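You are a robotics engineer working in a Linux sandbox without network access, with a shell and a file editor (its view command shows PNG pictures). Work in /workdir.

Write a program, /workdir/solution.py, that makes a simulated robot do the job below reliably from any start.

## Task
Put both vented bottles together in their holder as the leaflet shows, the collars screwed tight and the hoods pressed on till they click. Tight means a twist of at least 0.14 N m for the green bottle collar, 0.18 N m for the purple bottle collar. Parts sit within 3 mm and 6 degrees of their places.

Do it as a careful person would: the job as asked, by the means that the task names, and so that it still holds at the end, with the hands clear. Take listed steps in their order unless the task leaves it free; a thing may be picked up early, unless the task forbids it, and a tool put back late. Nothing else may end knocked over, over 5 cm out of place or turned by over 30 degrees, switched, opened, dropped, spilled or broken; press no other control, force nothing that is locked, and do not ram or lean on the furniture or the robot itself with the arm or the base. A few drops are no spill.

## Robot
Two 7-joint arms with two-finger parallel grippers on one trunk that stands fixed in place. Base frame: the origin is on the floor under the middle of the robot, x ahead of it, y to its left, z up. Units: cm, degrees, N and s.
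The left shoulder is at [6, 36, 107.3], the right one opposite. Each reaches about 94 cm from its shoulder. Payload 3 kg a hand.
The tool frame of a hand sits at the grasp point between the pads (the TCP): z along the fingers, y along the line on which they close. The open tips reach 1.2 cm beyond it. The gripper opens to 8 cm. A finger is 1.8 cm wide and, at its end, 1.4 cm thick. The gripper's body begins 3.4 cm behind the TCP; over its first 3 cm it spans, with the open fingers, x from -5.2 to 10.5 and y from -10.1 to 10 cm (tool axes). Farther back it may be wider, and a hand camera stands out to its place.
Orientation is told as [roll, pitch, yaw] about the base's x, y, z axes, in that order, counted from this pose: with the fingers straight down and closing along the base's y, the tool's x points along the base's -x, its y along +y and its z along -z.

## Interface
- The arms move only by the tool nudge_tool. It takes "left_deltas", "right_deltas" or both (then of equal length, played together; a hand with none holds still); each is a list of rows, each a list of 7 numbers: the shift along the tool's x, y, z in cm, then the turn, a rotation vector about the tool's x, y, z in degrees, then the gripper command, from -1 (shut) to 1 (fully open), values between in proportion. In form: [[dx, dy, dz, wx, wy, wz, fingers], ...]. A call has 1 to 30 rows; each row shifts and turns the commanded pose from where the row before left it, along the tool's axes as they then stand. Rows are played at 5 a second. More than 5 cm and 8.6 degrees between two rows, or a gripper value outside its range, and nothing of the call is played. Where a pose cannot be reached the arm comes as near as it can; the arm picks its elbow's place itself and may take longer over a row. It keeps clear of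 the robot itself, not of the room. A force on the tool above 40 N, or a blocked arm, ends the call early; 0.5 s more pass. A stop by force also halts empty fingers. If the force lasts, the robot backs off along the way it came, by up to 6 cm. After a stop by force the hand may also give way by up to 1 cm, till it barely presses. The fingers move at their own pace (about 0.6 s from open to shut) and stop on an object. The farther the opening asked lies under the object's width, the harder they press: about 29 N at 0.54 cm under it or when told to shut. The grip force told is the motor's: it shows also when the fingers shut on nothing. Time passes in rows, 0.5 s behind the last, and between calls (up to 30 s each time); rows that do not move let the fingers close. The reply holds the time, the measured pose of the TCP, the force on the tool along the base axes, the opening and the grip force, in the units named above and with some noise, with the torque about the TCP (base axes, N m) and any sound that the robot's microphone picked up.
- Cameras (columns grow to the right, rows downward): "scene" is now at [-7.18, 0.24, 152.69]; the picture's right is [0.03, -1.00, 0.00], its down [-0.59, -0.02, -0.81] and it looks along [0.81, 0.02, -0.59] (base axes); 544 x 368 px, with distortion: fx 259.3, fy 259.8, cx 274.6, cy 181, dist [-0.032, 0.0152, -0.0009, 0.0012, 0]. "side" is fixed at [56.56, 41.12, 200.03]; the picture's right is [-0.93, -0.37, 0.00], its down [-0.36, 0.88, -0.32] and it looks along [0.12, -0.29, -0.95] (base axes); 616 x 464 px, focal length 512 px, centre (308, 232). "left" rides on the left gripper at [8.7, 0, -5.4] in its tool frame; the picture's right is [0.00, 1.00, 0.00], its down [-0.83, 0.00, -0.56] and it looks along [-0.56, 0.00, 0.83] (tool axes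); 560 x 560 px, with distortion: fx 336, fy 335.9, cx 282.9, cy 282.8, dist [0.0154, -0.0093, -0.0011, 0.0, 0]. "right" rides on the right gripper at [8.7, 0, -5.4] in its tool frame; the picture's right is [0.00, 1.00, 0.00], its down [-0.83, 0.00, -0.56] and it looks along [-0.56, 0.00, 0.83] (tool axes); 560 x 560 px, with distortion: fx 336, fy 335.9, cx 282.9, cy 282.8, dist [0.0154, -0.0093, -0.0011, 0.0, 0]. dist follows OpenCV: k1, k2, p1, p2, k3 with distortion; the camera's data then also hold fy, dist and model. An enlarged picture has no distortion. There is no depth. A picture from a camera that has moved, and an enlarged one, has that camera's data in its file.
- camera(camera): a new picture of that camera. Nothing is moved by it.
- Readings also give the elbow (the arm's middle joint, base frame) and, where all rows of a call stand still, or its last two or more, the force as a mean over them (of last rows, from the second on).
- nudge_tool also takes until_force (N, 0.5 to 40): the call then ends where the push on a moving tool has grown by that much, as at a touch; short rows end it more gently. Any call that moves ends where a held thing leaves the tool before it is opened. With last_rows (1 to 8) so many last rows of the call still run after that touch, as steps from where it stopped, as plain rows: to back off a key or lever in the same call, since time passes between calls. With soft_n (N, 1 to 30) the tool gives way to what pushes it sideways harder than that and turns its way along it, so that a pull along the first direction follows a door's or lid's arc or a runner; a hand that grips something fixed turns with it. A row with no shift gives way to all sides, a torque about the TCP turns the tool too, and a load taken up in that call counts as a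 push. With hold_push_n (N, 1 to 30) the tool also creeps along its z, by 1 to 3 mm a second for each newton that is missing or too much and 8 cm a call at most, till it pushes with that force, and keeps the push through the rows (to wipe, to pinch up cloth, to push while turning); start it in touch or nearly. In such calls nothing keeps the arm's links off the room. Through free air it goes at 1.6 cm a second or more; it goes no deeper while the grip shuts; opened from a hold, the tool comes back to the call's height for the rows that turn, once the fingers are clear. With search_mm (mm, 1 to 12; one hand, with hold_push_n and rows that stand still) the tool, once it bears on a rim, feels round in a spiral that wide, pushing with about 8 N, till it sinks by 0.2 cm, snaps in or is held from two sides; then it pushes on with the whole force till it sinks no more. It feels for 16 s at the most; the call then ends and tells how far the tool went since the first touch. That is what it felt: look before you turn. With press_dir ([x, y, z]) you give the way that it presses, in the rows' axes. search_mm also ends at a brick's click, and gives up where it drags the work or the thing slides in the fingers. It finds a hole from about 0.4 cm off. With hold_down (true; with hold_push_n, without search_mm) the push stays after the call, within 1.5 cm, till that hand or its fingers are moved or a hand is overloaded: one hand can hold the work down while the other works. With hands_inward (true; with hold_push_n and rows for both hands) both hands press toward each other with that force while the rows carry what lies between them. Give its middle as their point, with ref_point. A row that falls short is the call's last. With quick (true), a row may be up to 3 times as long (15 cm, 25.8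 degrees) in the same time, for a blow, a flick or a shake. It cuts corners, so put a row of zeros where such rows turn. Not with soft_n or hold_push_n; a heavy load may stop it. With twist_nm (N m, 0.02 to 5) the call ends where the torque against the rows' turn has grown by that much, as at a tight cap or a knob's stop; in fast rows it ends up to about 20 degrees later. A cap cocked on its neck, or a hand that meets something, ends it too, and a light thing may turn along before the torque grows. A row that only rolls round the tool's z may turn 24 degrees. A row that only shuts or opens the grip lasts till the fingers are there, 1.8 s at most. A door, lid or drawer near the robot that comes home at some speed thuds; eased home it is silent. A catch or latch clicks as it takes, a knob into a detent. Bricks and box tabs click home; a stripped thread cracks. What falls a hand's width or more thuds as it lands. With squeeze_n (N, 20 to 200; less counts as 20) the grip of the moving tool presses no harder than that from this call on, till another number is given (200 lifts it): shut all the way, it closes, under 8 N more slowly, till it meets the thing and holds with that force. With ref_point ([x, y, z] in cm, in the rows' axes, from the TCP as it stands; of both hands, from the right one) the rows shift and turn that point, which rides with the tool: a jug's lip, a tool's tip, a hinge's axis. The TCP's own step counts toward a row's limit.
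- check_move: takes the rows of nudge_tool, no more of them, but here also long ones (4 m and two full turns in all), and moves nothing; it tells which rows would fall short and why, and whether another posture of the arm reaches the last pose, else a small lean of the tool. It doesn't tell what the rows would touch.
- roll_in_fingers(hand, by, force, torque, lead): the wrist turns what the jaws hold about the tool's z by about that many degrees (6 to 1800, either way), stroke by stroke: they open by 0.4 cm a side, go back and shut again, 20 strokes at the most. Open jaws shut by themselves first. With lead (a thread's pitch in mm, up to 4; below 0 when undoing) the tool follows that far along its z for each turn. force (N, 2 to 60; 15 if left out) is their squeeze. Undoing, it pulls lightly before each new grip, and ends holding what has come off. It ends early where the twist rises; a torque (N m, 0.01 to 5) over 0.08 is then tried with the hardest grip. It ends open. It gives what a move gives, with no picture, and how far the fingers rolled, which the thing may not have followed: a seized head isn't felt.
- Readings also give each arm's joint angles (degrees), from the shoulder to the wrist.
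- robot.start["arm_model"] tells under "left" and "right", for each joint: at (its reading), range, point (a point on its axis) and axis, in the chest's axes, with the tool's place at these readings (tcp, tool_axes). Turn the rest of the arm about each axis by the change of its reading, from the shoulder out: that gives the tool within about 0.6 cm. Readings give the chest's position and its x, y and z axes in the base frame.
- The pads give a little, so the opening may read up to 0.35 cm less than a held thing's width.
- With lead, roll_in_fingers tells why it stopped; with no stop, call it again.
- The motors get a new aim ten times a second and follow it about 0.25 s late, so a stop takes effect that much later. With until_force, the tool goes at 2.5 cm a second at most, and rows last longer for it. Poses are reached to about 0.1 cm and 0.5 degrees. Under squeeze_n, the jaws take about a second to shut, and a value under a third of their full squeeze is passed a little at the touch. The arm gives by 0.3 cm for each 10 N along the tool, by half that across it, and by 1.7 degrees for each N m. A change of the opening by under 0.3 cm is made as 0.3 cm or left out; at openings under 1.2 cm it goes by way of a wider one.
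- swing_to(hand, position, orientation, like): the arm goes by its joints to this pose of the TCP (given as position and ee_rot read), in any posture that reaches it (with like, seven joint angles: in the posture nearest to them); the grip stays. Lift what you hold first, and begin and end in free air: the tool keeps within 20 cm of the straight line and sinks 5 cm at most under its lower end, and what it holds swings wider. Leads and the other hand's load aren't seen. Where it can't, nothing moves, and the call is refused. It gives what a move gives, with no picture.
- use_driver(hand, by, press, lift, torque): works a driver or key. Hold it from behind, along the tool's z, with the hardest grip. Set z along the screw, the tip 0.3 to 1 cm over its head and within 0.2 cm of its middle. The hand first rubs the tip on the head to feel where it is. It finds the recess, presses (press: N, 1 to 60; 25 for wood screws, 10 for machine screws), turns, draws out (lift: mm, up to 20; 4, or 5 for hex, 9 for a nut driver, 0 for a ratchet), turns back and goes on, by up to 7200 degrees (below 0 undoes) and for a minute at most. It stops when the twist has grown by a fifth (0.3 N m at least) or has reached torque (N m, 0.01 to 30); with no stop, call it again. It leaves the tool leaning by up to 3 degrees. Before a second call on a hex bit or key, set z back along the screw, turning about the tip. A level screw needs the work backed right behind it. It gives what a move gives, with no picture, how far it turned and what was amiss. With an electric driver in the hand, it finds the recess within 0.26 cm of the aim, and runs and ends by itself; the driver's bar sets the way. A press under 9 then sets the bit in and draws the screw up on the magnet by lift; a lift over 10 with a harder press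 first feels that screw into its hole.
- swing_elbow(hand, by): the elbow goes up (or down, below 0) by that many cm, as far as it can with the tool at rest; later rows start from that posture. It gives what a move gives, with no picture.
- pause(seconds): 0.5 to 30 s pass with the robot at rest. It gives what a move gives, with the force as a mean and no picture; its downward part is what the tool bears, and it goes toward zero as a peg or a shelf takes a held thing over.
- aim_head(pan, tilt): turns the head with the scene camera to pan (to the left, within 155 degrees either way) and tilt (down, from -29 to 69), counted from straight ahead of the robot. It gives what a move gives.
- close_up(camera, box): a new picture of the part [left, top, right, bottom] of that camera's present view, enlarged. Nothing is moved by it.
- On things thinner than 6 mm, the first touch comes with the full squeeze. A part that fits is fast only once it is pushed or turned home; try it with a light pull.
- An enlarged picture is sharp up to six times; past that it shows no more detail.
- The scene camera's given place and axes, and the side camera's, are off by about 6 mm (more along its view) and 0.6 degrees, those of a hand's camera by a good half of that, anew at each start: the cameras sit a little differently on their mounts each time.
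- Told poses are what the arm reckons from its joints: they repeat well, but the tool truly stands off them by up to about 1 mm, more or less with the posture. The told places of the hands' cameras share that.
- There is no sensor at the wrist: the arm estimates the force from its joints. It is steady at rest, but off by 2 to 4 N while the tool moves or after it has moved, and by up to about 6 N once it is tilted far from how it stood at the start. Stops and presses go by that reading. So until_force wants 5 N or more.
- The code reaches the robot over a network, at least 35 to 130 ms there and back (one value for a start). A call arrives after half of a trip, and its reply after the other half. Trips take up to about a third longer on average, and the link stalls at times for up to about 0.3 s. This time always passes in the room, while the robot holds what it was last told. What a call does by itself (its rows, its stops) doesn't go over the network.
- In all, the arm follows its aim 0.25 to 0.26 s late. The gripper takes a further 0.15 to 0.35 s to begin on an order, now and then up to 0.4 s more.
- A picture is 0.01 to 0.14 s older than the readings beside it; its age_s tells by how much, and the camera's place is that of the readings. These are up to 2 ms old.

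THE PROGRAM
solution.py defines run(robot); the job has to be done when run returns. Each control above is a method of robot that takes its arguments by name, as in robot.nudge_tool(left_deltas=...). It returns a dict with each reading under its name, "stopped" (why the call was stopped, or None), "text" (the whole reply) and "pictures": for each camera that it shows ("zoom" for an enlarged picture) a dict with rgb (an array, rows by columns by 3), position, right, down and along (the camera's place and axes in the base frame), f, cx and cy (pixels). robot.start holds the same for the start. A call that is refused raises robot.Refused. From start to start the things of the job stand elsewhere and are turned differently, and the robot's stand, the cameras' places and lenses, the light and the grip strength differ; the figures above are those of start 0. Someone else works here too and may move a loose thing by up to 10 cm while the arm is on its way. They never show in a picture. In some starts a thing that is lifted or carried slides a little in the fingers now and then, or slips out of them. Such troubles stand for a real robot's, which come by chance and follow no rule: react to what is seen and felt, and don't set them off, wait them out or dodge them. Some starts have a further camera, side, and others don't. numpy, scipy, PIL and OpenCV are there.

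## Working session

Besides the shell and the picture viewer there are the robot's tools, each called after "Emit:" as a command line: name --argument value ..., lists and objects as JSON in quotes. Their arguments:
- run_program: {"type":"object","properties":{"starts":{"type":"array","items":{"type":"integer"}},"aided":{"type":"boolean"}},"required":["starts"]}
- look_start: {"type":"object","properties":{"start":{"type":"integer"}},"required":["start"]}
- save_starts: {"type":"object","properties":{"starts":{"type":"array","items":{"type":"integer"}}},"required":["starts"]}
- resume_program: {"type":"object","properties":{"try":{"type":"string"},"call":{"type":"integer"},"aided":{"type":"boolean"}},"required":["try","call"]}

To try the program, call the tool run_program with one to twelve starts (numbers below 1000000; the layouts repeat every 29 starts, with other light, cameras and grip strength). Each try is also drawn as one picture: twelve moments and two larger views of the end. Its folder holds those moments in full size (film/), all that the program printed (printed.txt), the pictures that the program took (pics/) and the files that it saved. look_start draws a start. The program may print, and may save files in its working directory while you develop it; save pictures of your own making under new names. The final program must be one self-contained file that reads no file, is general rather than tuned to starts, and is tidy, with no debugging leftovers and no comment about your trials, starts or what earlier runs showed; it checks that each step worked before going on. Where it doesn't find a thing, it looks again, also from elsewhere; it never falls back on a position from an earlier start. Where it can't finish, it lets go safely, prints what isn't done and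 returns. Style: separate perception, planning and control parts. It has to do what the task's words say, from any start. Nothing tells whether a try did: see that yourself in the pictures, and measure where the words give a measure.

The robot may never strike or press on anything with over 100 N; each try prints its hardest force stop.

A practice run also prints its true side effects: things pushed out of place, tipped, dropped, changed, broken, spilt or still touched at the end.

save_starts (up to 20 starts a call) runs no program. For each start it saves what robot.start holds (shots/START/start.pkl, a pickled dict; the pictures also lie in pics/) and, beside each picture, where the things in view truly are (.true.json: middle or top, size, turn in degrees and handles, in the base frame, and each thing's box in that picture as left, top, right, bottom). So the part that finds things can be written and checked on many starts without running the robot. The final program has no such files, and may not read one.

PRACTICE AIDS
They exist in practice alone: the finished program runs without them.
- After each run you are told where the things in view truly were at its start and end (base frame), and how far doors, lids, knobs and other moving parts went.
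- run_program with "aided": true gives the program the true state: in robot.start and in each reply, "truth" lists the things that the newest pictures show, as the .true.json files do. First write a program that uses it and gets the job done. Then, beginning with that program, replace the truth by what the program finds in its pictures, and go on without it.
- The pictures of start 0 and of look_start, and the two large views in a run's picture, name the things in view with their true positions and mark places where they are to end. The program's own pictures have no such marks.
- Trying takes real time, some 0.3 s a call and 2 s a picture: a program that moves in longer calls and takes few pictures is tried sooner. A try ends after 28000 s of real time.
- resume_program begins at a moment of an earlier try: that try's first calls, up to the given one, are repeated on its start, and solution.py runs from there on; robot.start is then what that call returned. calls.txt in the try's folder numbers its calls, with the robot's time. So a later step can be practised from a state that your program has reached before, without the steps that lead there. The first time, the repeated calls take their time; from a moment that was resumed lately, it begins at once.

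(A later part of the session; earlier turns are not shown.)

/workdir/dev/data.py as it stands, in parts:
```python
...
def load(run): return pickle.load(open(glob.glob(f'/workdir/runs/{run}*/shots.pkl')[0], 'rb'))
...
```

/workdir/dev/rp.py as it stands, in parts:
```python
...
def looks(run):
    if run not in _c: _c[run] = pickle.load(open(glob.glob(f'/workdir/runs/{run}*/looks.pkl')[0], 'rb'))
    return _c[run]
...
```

```bash
cd /workdir; cat src/c_see.py
```

```text
# ----------------------------------------------------------------------------
# Perception
# ----------------------------------------------------------------------------

PIXEL_ORIGIN = 0.5
WORK_AREA = ((52.0, 90.0), (-58.0, 58.0))

# How far a camera's mount, a single view (cm, radians) and the counter's height may be off.
MOUNT_SLACK = (0.4, 0.4, 0.4, 0.008, 0.008, 0.008)
VIEW_SLACK = (0.04, 0.04, 0.04, 0.001, 0.001, 0.001)
COUNTER_SLACK = 0.1

# How far a body in each situation is expected to shift (cm) and turn (degrees) in a fit.
STANDING = (1.0, 1.0, 0.02, 0.01, 0.01, 0.01)
FLAT = (1.0, 1.0, 0.02, 0.01, 0.01, 8.0)
RESTING = (1.0, 1.0, 0.2, 1.0, 1.0, 0.01)
TUMBLED = (1.0, 1.0, 0.2, 3.0, 3.0, 8.0)
IN_CUP = (1.0, 1.0, 0.15, 0.7, 0.7, 0.01)
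IN_HAND = (0.05, 0.1, 0.6, 1.0, 3.0, 0.01)
SET_ON = (0.3, 0.3, 0.5, 3.0, 3.0, 0.01)

# Qualities of a fit.
SURE, GOOD, FAINT = 0.6, 0.4, 0.3


class Mount:
    """What is known of one camera: how it truly sits (shift and turn in its own axes) and its white."""

    def __init__(self, picture):
        self.offset = np.zeros(6)
        tones = np.asarray(picture["rgb"], float)[::4, ::4].reshape(-1, 3)
        level = tones.mean(1)
        tones = tones[(level > np.percentile(level, 55)) & (tones.max(1) < 253)]
        tints = tones / tones.mean(1, keepdims=True)
        self.white = np.median(tints, 0)
        for width in (0.08, 0.04, 0.03):
            weights = np.exp(-0.5 * np.sum((tints - self.white) ** 2, 1) / width ** 2) + 1e-9
            self.white = weights @ tints / weights.sum()


class View:
    """One picture and the place of its camera."""

    def __init__(self, picture, mount, hand=None):
        self.rgb = np.asarray(picture["rgb"])
        self.mount = mount
        self.wobble = np.zeros(6)
        self.told_place = np.array(picture["position"], float)
        axes = np.array([picture[k] for k in ("right", "down", "along")], float).T
        self.told_axes = Rotation.from_matrix(axes).as_matrix()
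        self.focal = np.array([picture["f"], picture.get("fy", picture["f"])], float)
        self.centre = np.array([picture["cx"], picture["cy"]], float) - PIXEL_ORIGIN
        self.dist = np.array(picture.get("dist", np.zeros(5)), float)
        self.size = np.array(self.rgb.shape[1::-1])
        self.hand = hand
        self.tone = cv2.GaussianBlur(self.rgb.astype(np.float32), (0, 0), 0.7)
        self.paints = {}
        self.update()
        self.blind = self._finger_mask()

    def update(self):
        offset = self.mount.offset + self.wobble
        self.place = self.told_place + self.told_axes @ offset[:3]
        self.axes = self.told_axes @ turned(offset[3:])

    def project(self, points):
        local = (points - self.place) @ self.axes
        xy = np.clip(local[..., :2] / np.maximum(local[..., 2:], 0.5), -1.4, 1.4)
        x, y = xy[..., 0], xy[..., 1]
        k1, k2, p1, p2, k3 = self.dist
        rr = x * x + y * y
        gain = 1 + rr * (k1 + rr * (k2 + rr * k3))
        bent = np.stack([x * gain + 2 * p1 * x * y + p2 * (rr + 2 * x * x),
                         y * gain + p1 * (rr + 2 * y * y) + 2 * p2 * x * y], -1)
        return bent * self.focal + self.centre

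    def scale(self, point):
        """Pixels per cm at this point."""
        return self.focal[0] / max((point - self.place) @ self.axes[:, 2], 2.0)

    def shows(self, pixels, margin=3):
        """Which pixels lie in the picture and beside the fingers."""
        inside = np.all((pixels > margin) & (pixels < self.size - 1 - margin), -1)
        at = np.clip(pixels, 0, self.size - 1).astype(int)
        return inside & (self.blind[at[..., 1], at[..., 0]] == 0)

    def _finger_mask(self):
        mask = np.zeros(self.rgb.shape[:2], np.uint8)
        if self.hand is not None:
            pose, opening = self.hand
            for side in (1, -1):
                for block in FINGER_BLOCKS:
                    corners = (block + [0, opening / 2, 0]) * [1, side, 1]
                    pixels = self.project(pose.world(corners))
                    cv2.fillConvexPoly(mask, cv2.convexHull(pixels.astype(np.int32)), 1)
        return mask


def sample(image, pixels):
    """Bilinear values of an image at an array of pixels."""
    flat = pixels.reshape(-1, 2).astype(np.float32)
    count = len(flat)
    flat = np.vstack([flat, np.zeros((1024 - count % 1024, 2), np.float32)]).reshape(-1, 1024, 2)
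    values = cv2.remap(image, flat, None, cv2.INTER_LINEAR, borderMode=cv2.BORDER_REPLICATE)
    return values.reshape(-1, *image.shape[2:])[:count].reshape(pixels.shape[:-1] + image.shape[2:])


def ramp(value, zero, one):
    return np.clip((value - zero) / (one - zero), 0, 1)


def paint_map(view, paint):
    """How much each pixel looks like this paint, from 0 to 1."""
    if not view.paints:
        view.paints["hsv"] = cv2.split(cv2.cvtColor(view.tone / view.mount.white.astype(np.float32), cv2.COLOR_RGB2HSV))
    if paint not in view.paints:
        hue, saturation, value = view.paints["hsv"]
        middle, width, (a, b, c, d) = PAINTS[paint]
        likeness = ramp(np.abs(hue - middle), 2 * width, width) * ramp(saturation, a, b) * ramp(saturation, d, c)
        view.paints[paint] = (likeness * ramp(value, 12, 25)).astype(np.float32)
    return view.paints[paint]


class Outline:
    """The edges of a body that a view should show.

    points are in the body's axes and normals in the picture's. Where border is
    set, the body's paint ends at the edge and the normal points away from it.
    """

    def __init__(self, body, view, others=(), spacing=5.0):
        self.body, self.view = body, view
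        shape, eye = body.shape, body.local(view.place)
        self.scale = scale = view.scale(body.middle)
        self.blur = max(1.0, scale / 25)
        columns = zip(*(piece.edges(eye, min(spacing / scale, 0.45)) for piece in shape.pieces))
        points, along, rank, index = (np.concatenate(column) for column in columns)
        world = body.world(points)
        pixels = view.project(world)
        seen = view.shows(pixels)
        seen[seen] = ~body.hides(world[seen], view.place)
        self.share_in_view = view.shows(pixels).mean()
        own = max(seen.sum(), 1)
        for other in others:
            seen[seen] = ~other.hides(world[seen], view.place)
        self.share_in_view *= seen.sum() / own
        points, along, rank, index, world, pixels = (v[seen] for v in (points, along, rank, index, world, pixels))
        tangents = unit(view.project(world + 0.02 * along @ body.axes.T) - pixels)
        normals = tangents[:, ::-1] * [1, -1]
        outward = np.zeros(len(points))
        if len(points):
            cover = self._silhouette()
            outward = sample(cover, pixels - 1.5 * normals) - sample(cover, pixels + 1.5 * normals)
        border = np.abs(outward) > 0.6
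        keep = border | (rank > 0)
        trust = np.ones(len(points))
        if shape.band:
            low, high = shape.band
            facing = np.sum((eye - points)[:, :2] * points[:, :2], -1) > 0
            rising = np.sign(np.sum((view.project(world + 0.1 * body.axis) - pixels) * normals, -1))
            ends = (index > low) & (index < high)
            outward = np.where(ends, outward, facing * rising * ((index == high) * 1.0 - (index == low)))
            border = outward != 0
            keep |= border
            trust = np.where(border, 1 + 2 * ends, np.where(index % 1 == 0, 0.15, 0.04))
        apart = pixels[:, None] - pixels
        across, lengthwise = (np.abs(np.sum(apart * v[:, None], -1)) for v in (normals, tangents))
        crowded = (across < 3 * self.blur) & (lengthwise < 0.6 * spacing) & (np.abs(index[:, None] - index) >= 1)
        keep &= border | ~(crowded & keep & (rank + border >= rank[:, None])).any(1)
        normals *= np.where(outward < 0, -1, 1)[:, None]
        self.points, self.normals, self.border, self.trust = points[keep], normals[keep], border[keep], trust[keep]
        self.found = np.zeros((len(self.points), 2))
        self.weights = np.zeros(len(self.points))

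    def _silhouette(self):
        cover = np.zeros(self.view.rgb.shape[:2], np.uint8)
        for piece in self.body.shape.pieces:
            for pixels in np.round(self.view.project(self.body.world(piece.hulls())) * 16).astype(np.int32):
                cv2.fillConvexPoly(cover, cv2.convexHull(pixels), 1, shift=4)
        return cover.astype(np.float32)

    def pixels(self):
        return self.view.project(self.body.world(self.points))

    def misses(self):
        """How far, in pixels, the edges found lie from the model's."""
        return np.sum((self.found - self.pixels()) * self.normals, -1)

    def find_edges(self, reach):
        """Looks along each normal for the best step in colour within reach (pixels)."""
        if not len(self.points):
            return
        step = 0.5
        offsets = np.arange(-np.ceil(reach) - 2, np.ceil(reach) + 2.1, step)
        pixels, normals = self.pixels(), self.normals
        rays = pixels[:, None] + offsets[:, None] * normals[:, None]
        sideways = (normals[:, ::-1] * [1, -1])[:, None]
        tone = sum(sample(self.view.tone, rays + k * sideways) for k in (-1.5, 0, 1.5)) / 3
        change = np.linalg.norm(tone[:, 3:] - tone[:, :-3], axis=-1) / (tone.mean((1, 2))[:, None] + 40)
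        offsets = (offsets[3:] + offsets[:-3]) / 2
        peak = np.zeros(change.shape, bool)
        peak[:, 1:-1] = (change[:, 1:-1] >= change[:, :-2]) & (change[:, 1:-1] > change[:, 2:])
        merit = peak * np.sqrt(change) * np.exp(-0.5 * (offsets / reach) ** 2) * (np.abs(offsets) <= reach + 0.5)
        if self.border.any() and reach > 2:
            paint = sample(paint_map(self.view, self.body.shape.paint), rays)
            inner, outer = (ndimage.shift(paint, (0, k), order=0, mode="nearest")[:, 1:-2] for k in (3, -3))
            merit *= np.where(self.border[:, None], 0.3 + np.maximum(inner - outer, 0), 1)
        best = np.clip(merit.argmax(1), 1, len(offsets) - 2)
        rows = np.arange(len(best))
        a, b, c = (change[rows, best + k] for k in (-1, 0, 1))
        shift = np.clip(0.5 * (a - c) / np.minimum(a - 2 * b + c, -1e-6), -1, 1)
        self.found = pixels + (offsets[best] + step * shift)[:, None] * normals
        self.weights = (merit.max(1) > 0) * np.clip((b - 0.02) / 0.1, 0, 1)

    def across(self, image, chosen, shifts):
        """For each shift of the body, the image just inside and just outside a sample of the chosen edges."""
        chosen = np.flatnonzero(chosen)
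        chosen = chosen[::1 + len(chosen) // 70]
        pixels = self.view.project(self.body.world(self.points[chosen]) + shifts[:, None])
        aside = self.normals[chosen] * max(1.5, 0.13 * self.scale)
        return sample(image, pixels - aside), sample(image, pixels + aside), self.view.shows(pixels)

    def contrast(self, shifts):
        """For each shift of the body, the paint inside less the paint outside its border."""
        inner, outer, shown = self.across(paint_map(self.view, self.body.shape.paint), self.border, shifts)
        return np.mean((inner - outer) * shown, 1)

    def sharpness(self, shifts):
        """For each shift of the body, the share of its edges that lie on a step in colour."""
        inner, outer, shown = self.across(self.view.tone, self.trust > 0.1, shifts)
        steps = np.linalg.norm(inner - outer, axis=-1) / ((inner + outer).mean(-1) / 2 + 40)
        return np.mean(np.minimum(steps / 0.3, 1) * shown, 1)

    def rates(self, pivot):
        """Change of each miss with a shift and a turn of the body, and of the camera in its own axes."""
        world = self.body.world(self.points)
        pixels = self.view.project(world)
        pull = np.stack([np.sum((self.view.project(world + 1e-3 * e) - pixels) * self.normals, -1)
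                         for e in np.eye(3)], -1) * 1e3
        of_body = np.hstack([pull, np.cross(world - pivot, pull)])
        of_camera = -np.hstack([pull @ self.view.axes, np.cross(world - self.view.place, pull) @ self.view.axes])
        return of_body, of_camera


class Fit:
    """Moves bodies till their edges lie on those in the views.

    A slack tells how far a body is expected to shift (cm) and turn (degrees) along the
    base's axes and about its middle or, if it is held, along and about those of the pose grip.
    With calibrate, the camera's mount and a common height are fitted too.
    """

    def __init__(self, bodies, views, slacks, others=(), grip=None, calibrate=False):
        self.bodies, self.views, self.others, self.grip, self.calibrate = bodies, views, others, grip, calibrate
        self.frame = np.eye(3) if grip is None else grip.axes
        spread = [np.concatenate([slack[:3], np.radians(slack[3:])]) for slack in slacks]
        if calibrate:
            spread += [VIEW_SLACK] * len(views) + [MOUNT_SLACK, [COUNTER_SLACK]]
        self.stiffness = 1 / np.concatenate(spread) ** 2
        self.moved = np.zeros(len(self.stiffness))
        self.outlines = []
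        if calibrate:
            self.moved[-7:-1] = views[0].mount.offset

    def run(self, reaches=(4, 2.5, 1.5, 1.5)):
        for reach in reaches:
            outlines = [Outline(body, view, [b for b in (*self.bodies, *self.others) if b is not body])
                        for body in self.bodies for view in self.views]
            self.outlines = [outline for outline in outlines if len(outline.points) >= 6]
            for _ in range(2):
                for outline in self.outlines:
                    outline.find_edges(reach * outline.blur)
                self.step(0.35 * reach)
                self.step(0.35 * reach)
        return self

    def pivot(self, body):
        return body.middle if self.grip is None else self.grip.place

    def step(self, tolerance):
        """One Gauss-Newton step; edges that miss by much more than tolerance (pixels) count little."""
        normal, side = np.diag(self.stiffness), -self.stiffness * self.moved
        for outline in self.outlines:
            misses = outline.misses()
            weights = outline.weights / (1 + (misses / outline.blur / tolerance) ** 2) ** 2
            weights *= outline.trust * min(1, 60 / outline.trust.sum()) / (0.4 * outline.blur) ** 2
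            of_body, of_camera = outline.rates(self.pivot(outline.body))
            rates = np.zeros((len(misses), len(self.moved)))
            first = 6 * self.bodies.index(outline.body)
            rates[:, first:first + 6] = np.hstack([of_body[:, :3] @ self.frame, of_body[:, 3:] @ self.frame])
            if self.calibrate:
                first = 6 * (len(self.bodies) + self.views.index(outline.view))
                rates[:, first:first + 6] = rates[:, -7:-1] = of_camera
                rates[:, -1] = of_body[:, 2]
            normal += rates.T @ (rates * weights[:, None])
            side += rates.T @ (weights * misses)
        change = np.linalg.solve(normal, side)
        self.moved += change
        for body, own in zip(self.bodies, change[:6 * len(self.bodies)].reshape(-1, 6)):
< truncated lines 300-323 >
...anges]
    return np.stack(np.meshgrid(*axes, indexing="ij"), -1).reshape(-1, 3)


def tipped(tilt, step):
    """Axes that are tilted so far, toward directions this many degrees apart."""
    return [yawed(yaw) @ turned([0, np.radians(tilt), 0]) for yaw in range(0, 360, step)]


def best_shift(body, views, shifts, others=()):
    """The body moved by that one of the shifts at which its paint and edges stand out most, and by how much."""
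    outlines = [outline for outline in (Outline(body, view, others) for view in views) if outline.border.sum() >= 6]
    if not outlines:
        return body, 0.0
    shares = np.array([outline.share_in_view for outline in outlines])
    shares /= max(shares.sum(), 0.5)
    paint = shares @ [outline.contrast(shifts) for outline in outlines]
    chosen = np.argsort(-paint)[:150]
    shifts, paint = shifts[chosen], np.maximum(paint[chosen], 0)
    score = np.sqrt(paint) * (shares @ [outline.sharpness(shifts) for outline in outlines])
    best = np.argmax(score - 0.015 * np.linalg.norm(shifts, axis=1))
    return shifted(body, shifts[best]), score[best]


def paint_spots(paint, views, height, radius, count=4):
    """Places at this height where a patch of about this radius and paint shows, the clearest first."""
    cell = 0.4
    x, y = np.meshgrid(np.arange(*WORK_AREA[0], cell), np.arange(*WORK_AREA[1], cell), indexing="ij")
    points = np.stack([x, y, np.full_like(x, height)], -1)
    total, seen = np.zeros(x.shape), np.zeros(x.shape)
    for view in views:
        pixels = view.project(points)
        shown = view.shows(pixels)
        total, seen = total + sample(paint_map(view, paint), pixels) * shown, seen + shown
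    mean = total / np.maximum(seen, 1)
    patch = ndimage.gaussian_filter(mean, 0.6 * radius / cell) - ndimage.gaussian_filter(mean, 1.5 * radius / cell)
    peaks = (patch == ndimage.maximum_filter(patch, int(2 * radius / cell))) & (patch > 0.02)
    return points[peaks][np.argsort(-patch[peaks])[:count]]


def fitted(guess, views, slack, others=(), grip=None):
    """A copy of a guess fitted by its edges, and its quality."""
    body = copy.copy(guess)
    return body, Fit([body], views, [slack], others, grip).run().quality(body)


def best_fit(guesses, views, shifts, slack, others=(), grip=None, keep=2):
    """Slides each guess to its paint, fits the best few by their edges; returns the winner and its quality."""
    slid = sorted((best_shift(guess, views, shifts, others) for guess in guesses), key=itemgetter(1), reverse=True)
    fits = [fitted(body, views, slack, others, grip) for body, score in slid[:keep] if score > 0.12]
    return max(fits, key=itemgetter(1), default=(None, 0.0))


def refit(body, view, shifts, slack, others=(), grip=None, rivals=()):
    """Fits a body where it is expected and, unless that is sure, among the shifts and rivals too."""
    best = fitted(body, [view], slack, others, grip)
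    if best[1] < SURE:
        found = best_fit([body, *rivals], [view], shifts, slack, others, grip, keep=4)
        if found[1] > best[1] + 0.02:
            return found
    return best


def calibrate(bodies, views, others=()):
    """Fits the views' camera mount and the bodies together; returns how far they rose in common."""
    fit = Fit(bodies, views, [FLAT if body.shape is HOLDER else STANDING for body in bodies], others, calibrate=True)
    for body in bodies:
        around = [b for b in (*bodies, *others) if b is not body]
        for view in views:
            alone, quality = best_fit([body], [view], grid(2.4, 2.4, 0, step=0.2), STANDING, around)
            if quality > GOOD:
                outline = Outline(alone, view, around)
                outline.find_edges(1.5)
                outline.body = body
                fit.outlines.append(outline)
    for tolerance in (30, 10, 4, 2):
        fit.step(tolerance)
    return fit.run((2.5, 1.5, 1.5))


class World:
    """Where everything was last seen, and the ways to see it again."""

    def __init__(self):
        self.counter = COUNTER
        self.kits = make_kits()
        self.parts = [part for kit in self.kits for part in kit.parts]
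        self.holder = None

    @property
    def racks(self):
        return [kit.rack for kit in self.kits if kit.rack is not None]

    def bodies(self, *left_out):
        known = [self.holder, *self.racks, *(part.body for part in self.parts)]
        return [body for body in known if body is not None and body not in left_out]

    def next_part(self):
        """The first part in the leaflet's order that is not done."""
        return next((part for step in zip(*(kit.parts for kit in self.kits)) for part in step if not part.done), None)

    def stack(self, kit):
        """The bodies that have been put together in a kit's cup."""
        return [part.body for part in kit.parts if part.placed]

    def top(self, *left_out):
        """The height of the tallest thing."""
        return max([self.counter + 14] + [body.at(body.shape.height)[2] for body in self.bodies(*left_out)])

    def floor(self, place):
        """The height of the surface under a place."""
        return self.counter + RACK_FLOOR * any(rack.beyond(place) < 0 for rack in self.racks)

    def seat(self, part):
        """The part's body as it should stand when set in its place."""
        if part.kind == "bottle":
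            return Body(part.shape, self.holder.world(part.kit.cup))
        bottle = part.kit.bottle.body
        return Body(part.shape, bottle.at(part.seat - SCREWED_DOWN * min(part.turned / THREAD, 1)), bottle.axes)

    def find_standing(self, part, views):
        """Looks for a loose upright part everywhere in the views."""
        best = (None, 0.0)
        rise = VENT_ON_POST if part.kind == "vent" else RACK_FLOOR
        shape, others = part.shape, self.bodies(part.body)
        for spot in paint_spots(shape.paint, views, self.counter + rise + shape.mark[0], shape.mark[1]):
            on_rack = part.kind == "vent" or part.kit.rack is None
            guess = Body(shape, [*spot[:2], self.counter + rise if on_rack else self.floor(spot)])
            body, quality = best_fit([guess], views, grid(3.5, 3.5, 0, step=0.25), STANDING, others)
            if quality > best[1] and body.place[0] < WORK_AREA[0][1]:
                best = (body, quality)
        return best

    def rested(self, body):
        """The body raised or lowered till it just touches the surface under it."""
        return shifted(body, (self.floor(body.middle) - body.hull()[:, 2].min()) * UP)

    def landings(self, part, views):
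        """Sets of guesses at how a dropped part has come to rest, each with the shifts to try."""
        shape, seat = part.held_shape, self.seat(part)
        spots = paint_spots(shape.paint, views, self.counter + shape.radius, shape.mark[1])
        for spot in (spot for spot in spots if any(body.beyond(spot) < 10 for body in (self.holder, *self.racks))):
            for tilt in FALLEN[part.kind]:
                guesses = [Body(shape, spot - shape.mark[0] * axes[:, 2], axes) for axes in tipped(tilt, 8)]
                yield [self.rested(guess) for guess in guesses], grid(2.0, 2.0, 0, step=0.25)
        askew = [seat.swung(axes, seat.middle) for tilt in (20, 45) for axes in tipped(tilt, 45)]
        yield [seat, *askew], grid(1.5, 1.5, 1.5, step=0.25) + 1.25 * UP

    def find_fallen(self, part, views):
        """Looks for a part that has been dropped, and notes it if that fits clearly better than what was found."""
        others = self.bodies(part.body)
        least = GOOD if part.body is None else part.sureness + 0.1
        for guesses, shifts in self.landings(part, views):
            body, quality = best_fit(guesses, views, shifts, TUMBLED, others, keep=4)
            if quality > least:
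                quality *= min(sum(Outline(body, view, others).share_in_view for view in views) / 1.4, 1)
            if quality > least:
                part.body, part.sureness, least = body, quality, quality

    def find_loose(self, views):
        """Notes the loose parts that the views show well; returns them."""
        found = []
        for part in sorted(self.parts, key=lambda part: part.kind in ("bottle", "vent")):
            body, quality = (None, 0.0) if part.placed else self.find_standing(part, views)
            if quality > (GOOD if part.body is None else min(part.sureness, SURE)):
                part.body, part.sureness = body, quality
                found.append(part)
        return found

    def find_holder(self, views):
        """Looks for the holder everywhere in the views; what stands in it moves along."""
        stacks = [body for kit in self.kits for body in self.stack(kit)]
        others = self.bodies(self.holder, *stacks)
        best = (None, 0.0)
        for spot in paint_spots(HOLDER.paint, views, self.counter + HOLDER.mark[0], HOLDER.mark[1], count=2):
            around = spot + grid(8, 8, 0, step=4)
            clearest = sorted(views, key=lambda view: -view.shows(view.project(around)).mean())[:2]
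            guesses = [Body(HOLDER, [*spot[:2], self.counter], yawed(a)) for a in range(0, 180, 10)]
            body, _ = best_fit(guesses, clearest, grid(4, 4, 0, step=0.4), FLAT, others, keep=1)
            for end in (0, 180) if body else ():
                guesses = [Body(HOLDER, body.place, yawed(end + a) @ body.axes) for a in range(-8, 9, 2)]
                found = best_fit(guesses, clearest, grid(1.0, 1.0, 0, step=0.2), FLAT, others)
                best = max(best, found, key=itemgetter(1))
        if best[1] > FAINT:
            self.move_holder(best[0])
        return best[1] > FAINT

    def move_holder(self, holder):
        for part in self.parts:
            if part.placed:
                part.body = part.body.carried(self.holder, holder)
        self.holder = holder

    def find_rack(self, kit, views):
        """Finds a kit's rack near where it was or, at first, by turning it about the post that holds the vent."""
        others = self.bodies(kit.rack)
        if kit.rack is not None:
            guesses = [kit.rack.swung(yawed(a), kit.rack.place) for a in range(-20, 21, 5)]
            rack, quality = best_fit(guesses, views[:3], grid(10, 10, 0, step=0.5), FLAT, others)
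        elif kit.vent.body is not None:
            post, at = np.array([*kit.vent.body.place[:2], self.counter]), kit.rack_shape.pieces[1].at
            guesses = [Body(kit.rack_shape, post - yawed(a) @ at, yawed(a)) for a in range(0, 360, 5)]
            rack, quality = best_fit(guesses, views[:3], grid(0.8, 0.8, 0, step=0.4), FLAT, others)
        else:
            return
        if quality > (FAINT if kit.rack is None else GOOD):
            kit.rack = rack

    def see_again(self, part, view):
        """Refits a resting part near where it was; tells whether it is there."""
        slack, least = (RESTING, GOOD) if part.body.tilt < 8 else (TUMBLED, FAINT)
        body, quality = refit(part.body, view, grid(1.5, 1.5, 0, step=0.15), slack, self.bodies(part.body))
        if quality > least:
            part.body = body
        return quality > least

    def see_held(self, part, view):
        """Refits a part in the fingers, where it may have slid or swung; tells whether it is there."""
        tool, opening = view.hand
        across, axis = tool.axes[:, 1], part.body.axis
        grip = Body(None, tool.world(PAD), np.column_stack([unit(np.cross(across, axis)), across, axis]))
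        expected = part.body.reshaped(part.held_shape, across, SQUASH.get(part.kind, opening / part.width))
        rivals = [expected.swung(turned(np.radians(a) * across), grip.place) for a in range(-32, 33, 8) if a]
        shifts = grid(0.3, 0, 2.0, step=0.1) @ grip.axes.T
        body, quality = refit(expected, view, shifts, IN_HAND, grip=grip, rivals=rivals)
        if quality > GOOD:
            part.body = body.reshaped(part.held_shape)
        return quality > GOOD

    def see_holder(self, view, least=FAINT):
        """Refits the holder near where it was; tells whether it is there."""
        rivals = [self.holder.swung(yawed(a), self.holder.place) for a in (-6, -4, -2, 2, 4, 6)]
        others = self.bodies(self.holder)
        holder, quality = refit(self.holder, view, grid(1.2, 1.2, 0, step=0.2), FLAT, others, rivals=rivals)
        if quality > least:
            self.move_holder(holder)
        return quality > least

    def see_stack(self, kit, view):
        """Refits a bottle in its cup together with the parts on it; tells whether it is there."""
        old = kit.bottle.body
        bottle, quality = refit(old, view, grid(1.2, 1.2, 0, step=0.15), IN_CUP, self.bodies(old))
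        if quality <= FAINT:
            return False
        for part in kit.parts:
            if part.placed:
                part.body = part.body.carried(old, bottle)
        return True

    def see_collar(self, collar, view):
        """Refits a collar on its bottle and moves the whole stack sideways with it; tells whether it is there."""
        body, quality = refit(collar.body, view, grid(0.8, 0.8, 0.4, step=0.1), SET_ON, self.bodies(collar.body))
        if quality > FAINT:
            shift = (body.middle - collar.body.middle) * [1, 1, 0]
            for part in collar.kit.parts:
                if part.placed:
                    part.body = shifted(part.body, shift)
        return quality > FAINT

    def see_seat(self, part, view):
        """Refits what a part is set on; tells whether that is there."""
        return self.see_holder(view) if part.kind == "bottle" else self.see_stack(part.kit, view)

    def see_seated(self, part, view, least=FAINT):
        """Tells whether a part is on its stack, and notes whether it sits there as it should."""
        self.see_seat(part, view)
        seat, others = self.seat(part), self.bodies(part.body)
        rivals = [part.body.reshaped(part.shape)] if self.is_near_seat(part) else []
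        body, quality = refit(seat, view, grid(0.3, 0.3, 1.0, step=0.1), SET_ON, others, rivals=rivals)
        if quality <= least:
            return False
        part.body = body
        part.placed = self.sits(part)
        return True

    def sits(self, part):
        """Whether a part was last seen in its place; one that has sat there is given twice the benefit of doubt."""
        seat = self.seat(part)
        off = (part.body.middle - seat.middle) @ seat.axes
        misses = np.array([np.hypot(*off[:2]), max(off[2], -off[2] / 2), angle_between(part.body.axis, seat.axis)])
        return bool(np.all(misses < np.multiply(SEATED[part.kind], 1 + part.placed)))

    def square_up(self, kit):
        """Takes a stack to stand true in its cup."""
        for part in kit.parts:
            if part.placed:
                part.body = self.seat(part)

    def is_near_seat(self, part):
        return part.body is not None and np.linalg.norm(part.body.place - self.seat(part).place) < 3
```

```bash
cd /workdir; sed -n 298,325p src/c_see.py; ls dev; python - <<'E'
import pickle,cv2,numpy as np
S=pickle.load(open('runs/065_start25/looks.pkl','rb'))
ims=[cv2.imdecode(S[k]['rgb'],1)[...,::-1] for k in (305,307,309)]
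cv2.imwrite('/tmp/a.png',np.hstack(ims))
E
```

```text
        self.moved += change
        for body, own in zip(self.bodies, change[:6 * len(self.bodies)].reshape(-1, 6)):
            swung = body.swung(turned(self.frame @ own[3:]), self.pivot(body))
            body.place, body.axes = swung.place + self.frame @ own[:3] + self.calibrate * change[-1] * UP, swung.axes
        if self.calibrate:
            self.views[0].mount.offset = self.moved[-7:-1].copy()
            for view, wobble in zip(self.views, self.moved[6 * len(self.bodies):-7].reshape(-1, 6)):
                view.wobble = wobble.copy()
                view.update()

    def quality(self, body):
        """From 0 to 1: how well edges and paint bear the body out, in the views that show it."""
        marks, weights = [], []
        for outline in self.outlines:
            if outline.body is body and outline.border.sum() >= 8:
                near = np.exp(-0.5 * (outline.misses() / outline.blur / 0.8) ** 2) * np.sqrt(outline.weights)
                paint = outline.contrast(np.zeros((1, 3)))[0]
                support = (np.average(near, weights=np.sqrt(outline.trust)) + near[outline.border].mean()) / 2
                marks.append(support * np.sqrt(max(paint, 0)))
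                weights.append(outline.share_in_view)
        return float(np.dot(marks, weights) / max(sum(weights), 0.4))


def grid(*ranges, step):
    """All shifts within these half widths along x, y and z."""
    axes = [np.arange(-round(r / step), round(r / step) + 1) * step for r in ranges]
    return np.stack(np.meshgrid(*axes, indexing="ij"), -1).reshape(-1, 3)

base.py
cramped.pkl
data.py
e1.py
e10.py
e11.py
e12.py
e2.py
e3.py
e4.py
e5.py
e6.py
e7.py
e8.py
e9.py
ed.py
fallen.pkl
final_064.py
lib.py
mk.sh
out
p.sh
r.py
rect.py
resume.py
rp.py
sheet.py
src_022
src_043
src_045
src_046
src_050
src_051
src_054
src_057
src_063
src_064
t1.py
t10.py
t11.py
t12.py
t13.py
t14.py
t15.py
t16.py
t17.py
t18.py
t19.py
t2.py
t20.py
t21.py
t22.py
t23.py
t24.py
t25.py
t26.py
t3.py
t30.py
t31.py
t32.py
t33.py
t34.py
t35.py
t36.py
t37.py
t38.py
t39.py
t4.py
t40.py
t41.py
t42.py
t5.py
t6.py
t7.py
t8.py
t9.py
tail.py
tw.py
x1.py
x10.py
x11.py
x12.py
x13.py
x14.py
x15.py
x16.py
x17.py
x2.py
x20.py
x21.py
x22.py
x23.py
x24.py
x25.py
x26.py
x27.py
x28.py
x3.py
x4.py
x5.py
x6.py
x7.py
x8.py
x9.py
x9h.py
```

View /tmp/a.png

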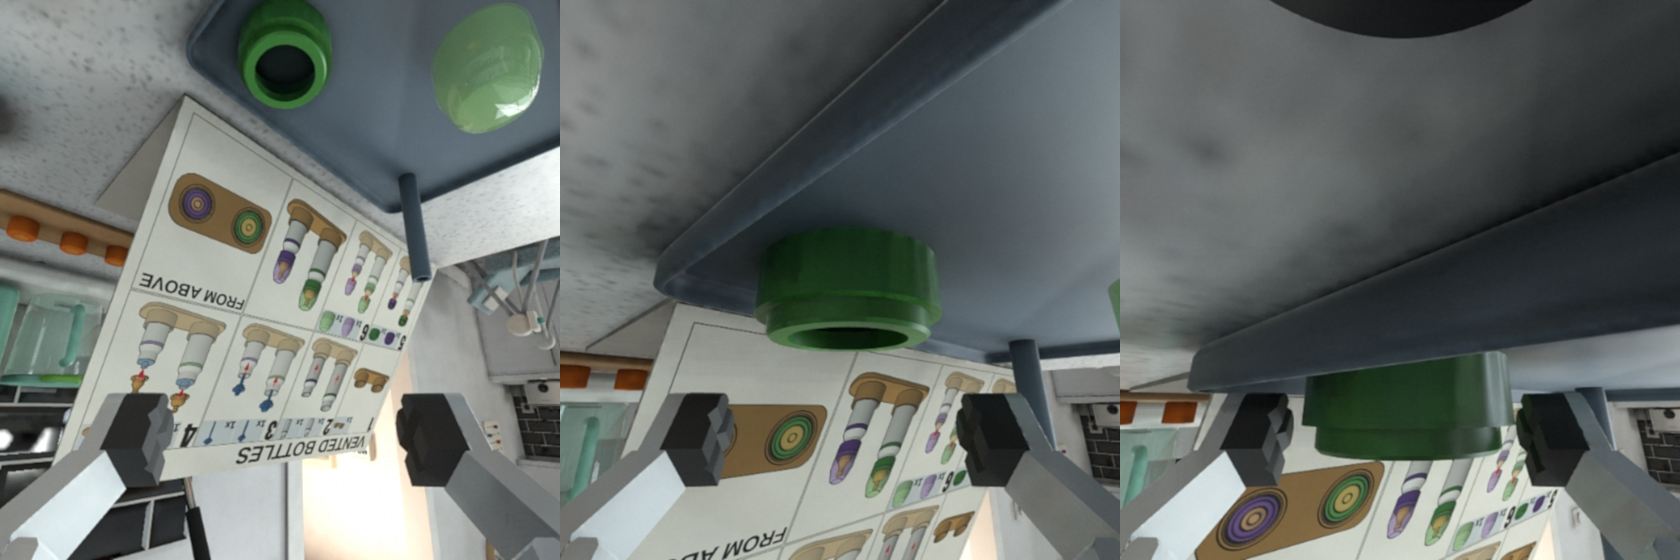

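```bash
cd /workdir; n=$(grep -n "^# plan" runs/065_start22/trace.txt | head -1 | cut -d: -f1); grep -n -E "Trouble|^# plan" runs/065_start22/trace.txt; for n in $(grep -n "Trouble" runs/065_start22/trace.txt | cut -d: -f1); do echo ----; sed -n "$((n-16)),$((n+1))p" runs/065_start22/trace.txt | cut -c1-330; done
```

```text
316:# plan right 35 turn 60 lean 0 45 0.0
339:# Trouble: a pose was out of reach
352:# plan right 25 turn 50 lean 0 30 0.0
371:# Trouble: the right hand met something
384:# plan right 15 turn 40 lean 0 20 0.0
464:# Trouble: the right hand met something
493:# plan left 25 turn 50 lean 0 30 0.0
627:# plan right -15 turn 20 lean 3 70 0.0
----
     see_collar True err [0.01 0.07 0.04] tilt 0.0/0 yaw -107 bottle -67 z 101.6 q 0.84 0.1s
193 camera {'camera': 'left'}
     see_collar True err [0.01 0.07 0.04] tilt 0.0/0 yaw -107 bottle -67 z 101.6 q 0.84 0.1s
194 l 3 {'until_force': 10} [73.42, 0.82, 103.52] [ 0. -0. 60.] F [-0.5, 0.6, -0.7] Tz 0.07 w 5.46 0.0 j -123 -58 118 54 48 88 70 
195 l 1 {'until_force': 10} [73.53, 0.83, 103.43] [ 0. -0. 60.] F [-1.4, 0.7, -0.8] Tz 0.06 w 5.46 0.0 j -123 -59 118 54 48 88 70 
196 camera {'camera': 'left'}
     see_collar True err [0.   0.07 0.04] tilt 0.0/0 yaw -107 bottle -67 z 101.6 q 0.72 0.1s
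197 check_move every row is in reach
198 r 16  [68.82, -2.58, 99.32] [  0. -69.  35.] F [1.6, 0.3, -0.8] Tz 0.17 w 6.92 0.1 j 21 23 7 106 163 18 -169 
199 r 4 {'until_force': 8} [72.09, -0.19, 99.4] [ -1. -69.  36.] F [1.1, 1.2, -1.0] Tz 0.17 w 6.92 0.0 j 22 29 6 96 162 15 -168  right hand out of reach, approached as far as the arm can: row 4 (row 4: the arm would meet the other arm; short by 0.9 cm and 0.0 degrees)
200 r 1  [72.08, -0.2, 99.41] [ -1. -69.  36.] F [1.1, 1.1, -0.9] Tz 0.17 w 6.92 0.0 j 22 29 6 96 162 15 -168 
201 check_move right hand would fall short: row 4 (row 4: joint 5, 6 at its end (1 is at the shoulder); short by 11.1 cm and 26.0 degrees; another posture of the arm
202 check_move right hand would fall short: row 4 (row 4: joint 5, 6 at its end (1 is at the shoulder); short by 11.1 cm and 26.0 degrees; another posture of the arm
203 check_move every row is in reach
204 r 20  [48.1, -38.0, 118.0] [  0. -15.  -0.] F [-0.3, 0.3, -2.2] Tz 0.02 w 6.92 0.1 j -25 -36 18 139 15 61 -14 
205 l 1  [73.53, 0.86, 103.43] [ 0. -0. 60.] F [-0.3, -0.8, -1.7] Tz -0.05 w 5.46 0.1 j -123 -59 118 54 48 88 70 
# Trouble: a pose was out of reach
206 l 4  [73.58, 0.93, 112.45] [-4. -0. 60.] F [-0.8, 0.8, -1.1] Tz 0.03 w 5.46 0.0 j -126 -55 116 46 48 93 72 
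----
     see_collar True err [-0.01  0.08  0.04] tilt 0.0/0 yaw -107 bottle -67 z 101.6 q 0.80 0.1s
213 l 6 {'until_force': 10} [73.54, 0.98, 105.75] [-0. -0. 50.] F [-0.7, -0.7, -1.1] Tz 0.05 w 5.46 0.0 j -124 -57 118 52 48 89 61 
214 l 1 {'until_force': 10} [73.53, 0.88, 105.65] [ 0. -0. 50.] F [-0.3, -1.3, -1.8] Tz 0.03 w 5.46 0.0 j -125 -58 119 50 47 91 61 
215 camera {'camera': 'left'}
     see_collar True err [0.   0.08 0.04] tilt 0.0/0 yaw -107 bottle -67 z 101.6 q 0.83 0.1s
216 camera {'camera': 'left'}
     see_collar True err [0.01 0.08 0.04] tilt 0.0/0 yaw -107 bottle -67 z 101.6 q 0.82 0.1s
217 l 3 {'until_force': 10} [73.47, 0.83, 103.51] [ 0.  0. 50.] F [-0.1, 0.9, -0.4] Tz 0.09 w 5.46 0.1 j -123 -58 118 54 48 87 61 
218 camera {'camera': 'left'}
     see_collar True err [0.01 0.05 0.04] tilt 0.0/0 yaw -107 bottle -67 z 101.6 q 0.84 0.1s
219 check_move every row is in reach
220 r 16  [66.12, -2.65, 99.72] [  0. -69.  25.] F [2.0, 0.4, -0.4] Tz 0.19 w 6.92 0.0 j -75 -77 97 117 152 35 -81 STOP stopped in row 16 (left hand): the arm was blocked (arm near the other arm); the commanded
221 r 1  [65.94, -2.73, 99.79] [  0. -69.  25.] F [1.5, 1.5, -0.4] Tz 0.1 w 6.92 0.0 j -74 -77 97 118 152 35 -81 
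222 check_move every row is in reach
223 r 18  [48.11, -37.91, 118.01] [  0. -15.   0.] F [0.6, 1.1, -1.1] Tz -0.08 w 6.92 0.0 j -68 -56 46 136 46 78 -39 
224 l 1  [73.49, 0.83, 103.51] [ 0.  0. 50.] F [-1.7, 0.3, -1.4] Tz 0.07 w 5.46 0.2 j -123 -58 118 54 48 87 61 
# Trouble: the right hand met something
225 l 4  [73.46, 0.89, 112.43] [-4. -1. 50.] F [-0.9, 0.5, -0.3] Tz 0.06 w 5.46 0.0 j -125 -54 116 47 48 92 63 
----
289 l 1  [73.51, 0.75, 103.41] [ 0.  0. 20.] F [0.0, -0.9, -1.3] Tz 0.09 w 5.49 0.1 j -124 -58 120 54 47 87 31 
290 l 3  [73.53, 1.01, 103.35] [-0.  0. 40.] F [-1.2, -0.5, -1.1] Tz -0.03 w 5.49 0.0 j -122 -59 117 55 49 87 49 
291 l 1  [73.52, 0.92, 103.46] [-0.  0. 39.] F [-0.1, -0.1, -1.7] Tz 0.12 w 5.49 0.1 j -123 -59 117 55 49 87 49 
292 l 1 {'squeeze_n': 22} [73.55, 0.84, 103.48] [-0.  0. 39.] F [0.8, -2.7, -1.4] Tz -0.03 w 4.28 17.9 j -123 -59 117 55 49 87 49 
293 l 7 {'twist_nm': 0.45} [73.54, 0.81, 103.47] [ 0. -0. 19.] F [3.7, -4.1, 2.3] Tz -0.07 w 4.28 18.0 j -123 -58 119 54 48 87 30 
294 l 1  [73.54, 0.89, 103.36] [ 0. -0. 19.] F [0.2, -1.2, 0.9] Tz -0.03 w 5.49 0.0 j -123 -58 119 55 48 87 30 
295 l 3  [73.56, 0.88, 103.44] [-0.  0. 40.] F [-1.1, 0.2, -0.2] Tz 0.12 w 5.49 0.1 j -122 -59 116 55 50 87 50 
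296 l 1 {'squeeze_n': 22} [73.56, 0.83, 103.44] [-0.  0. 40.] F [-0.1, -2.4, -0.6] Tz 0.15 w 4.28 18.4 j -122 -59 116 55 50 87 49 
297 l 7 {'twist_nm': 0.45} [73.57, 0.82, 103.43] [-0. -0. 20.] F [1.7, -3.1, 1.2] Tz 0.09 w 4.28 17.9 j -123 -59 118 54 49 87 30 
298 l 1  [73.56, 0.85, 103.44] [ 0. -0. 20.] F [-0.9, -0.8, -1.6] Tz 0.09 w 5.49 0.1 j -123 -59 118 54 49 87 30 
299 l 3  [73.5, 0.95, 103.32] [-0.  0. 40.] F [0.1, 0.4, 0.1] Tz -0.03 w 5.49 0.1 j -122 -59 116 55 51 88 49 
300 l 1  [73.49, 0.94, 103.34] [-0.  0. 40.] F [-0.8, -0.1, -0.5] Tz 0.05 w 5.49 0.0 j -122 -59 116 55 51 88 49 STOP stopped in row 1 (left hand): the arm was blocked (arm near the other arm); the commanded 
301 r 1  [72.79, 0.59, 99.45] [  0. -69.  15.] F [1.7, 1.9, -0.5] Tz 0.02 w 6.89 0.1 j -86 -85 99 96 141 20 -59 
302 check_move every row is in reach
303 r 22  [72.79, 0.59, 99.45] [  0. -69.  15.] F [1.2, 1.3, -1.0] Tz 0.1 w 6.89 0.0 j -86 -85 99 96 141 20 -59 STOP stopped in row 1 (left hand): the arm was blocked (arm near the other arm); the commanded 
304 l 1  [73.5, 0.94, 103.33] [-0.  0. 40.] F [-0.7, -0.2, -0.4] Tz 0.05 w 5.49 0.0 j -122 -59 116 55 51 88 49 
# Trouble: the right hand met something
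305 l 4  [73.44, 0.96, 112.47] [-2. -1. 40.] F [-0.6, 0.2, -0.9] Tz 0.04 w 5.49 0.2 j -129 -57 115 41 51 97 53 
```

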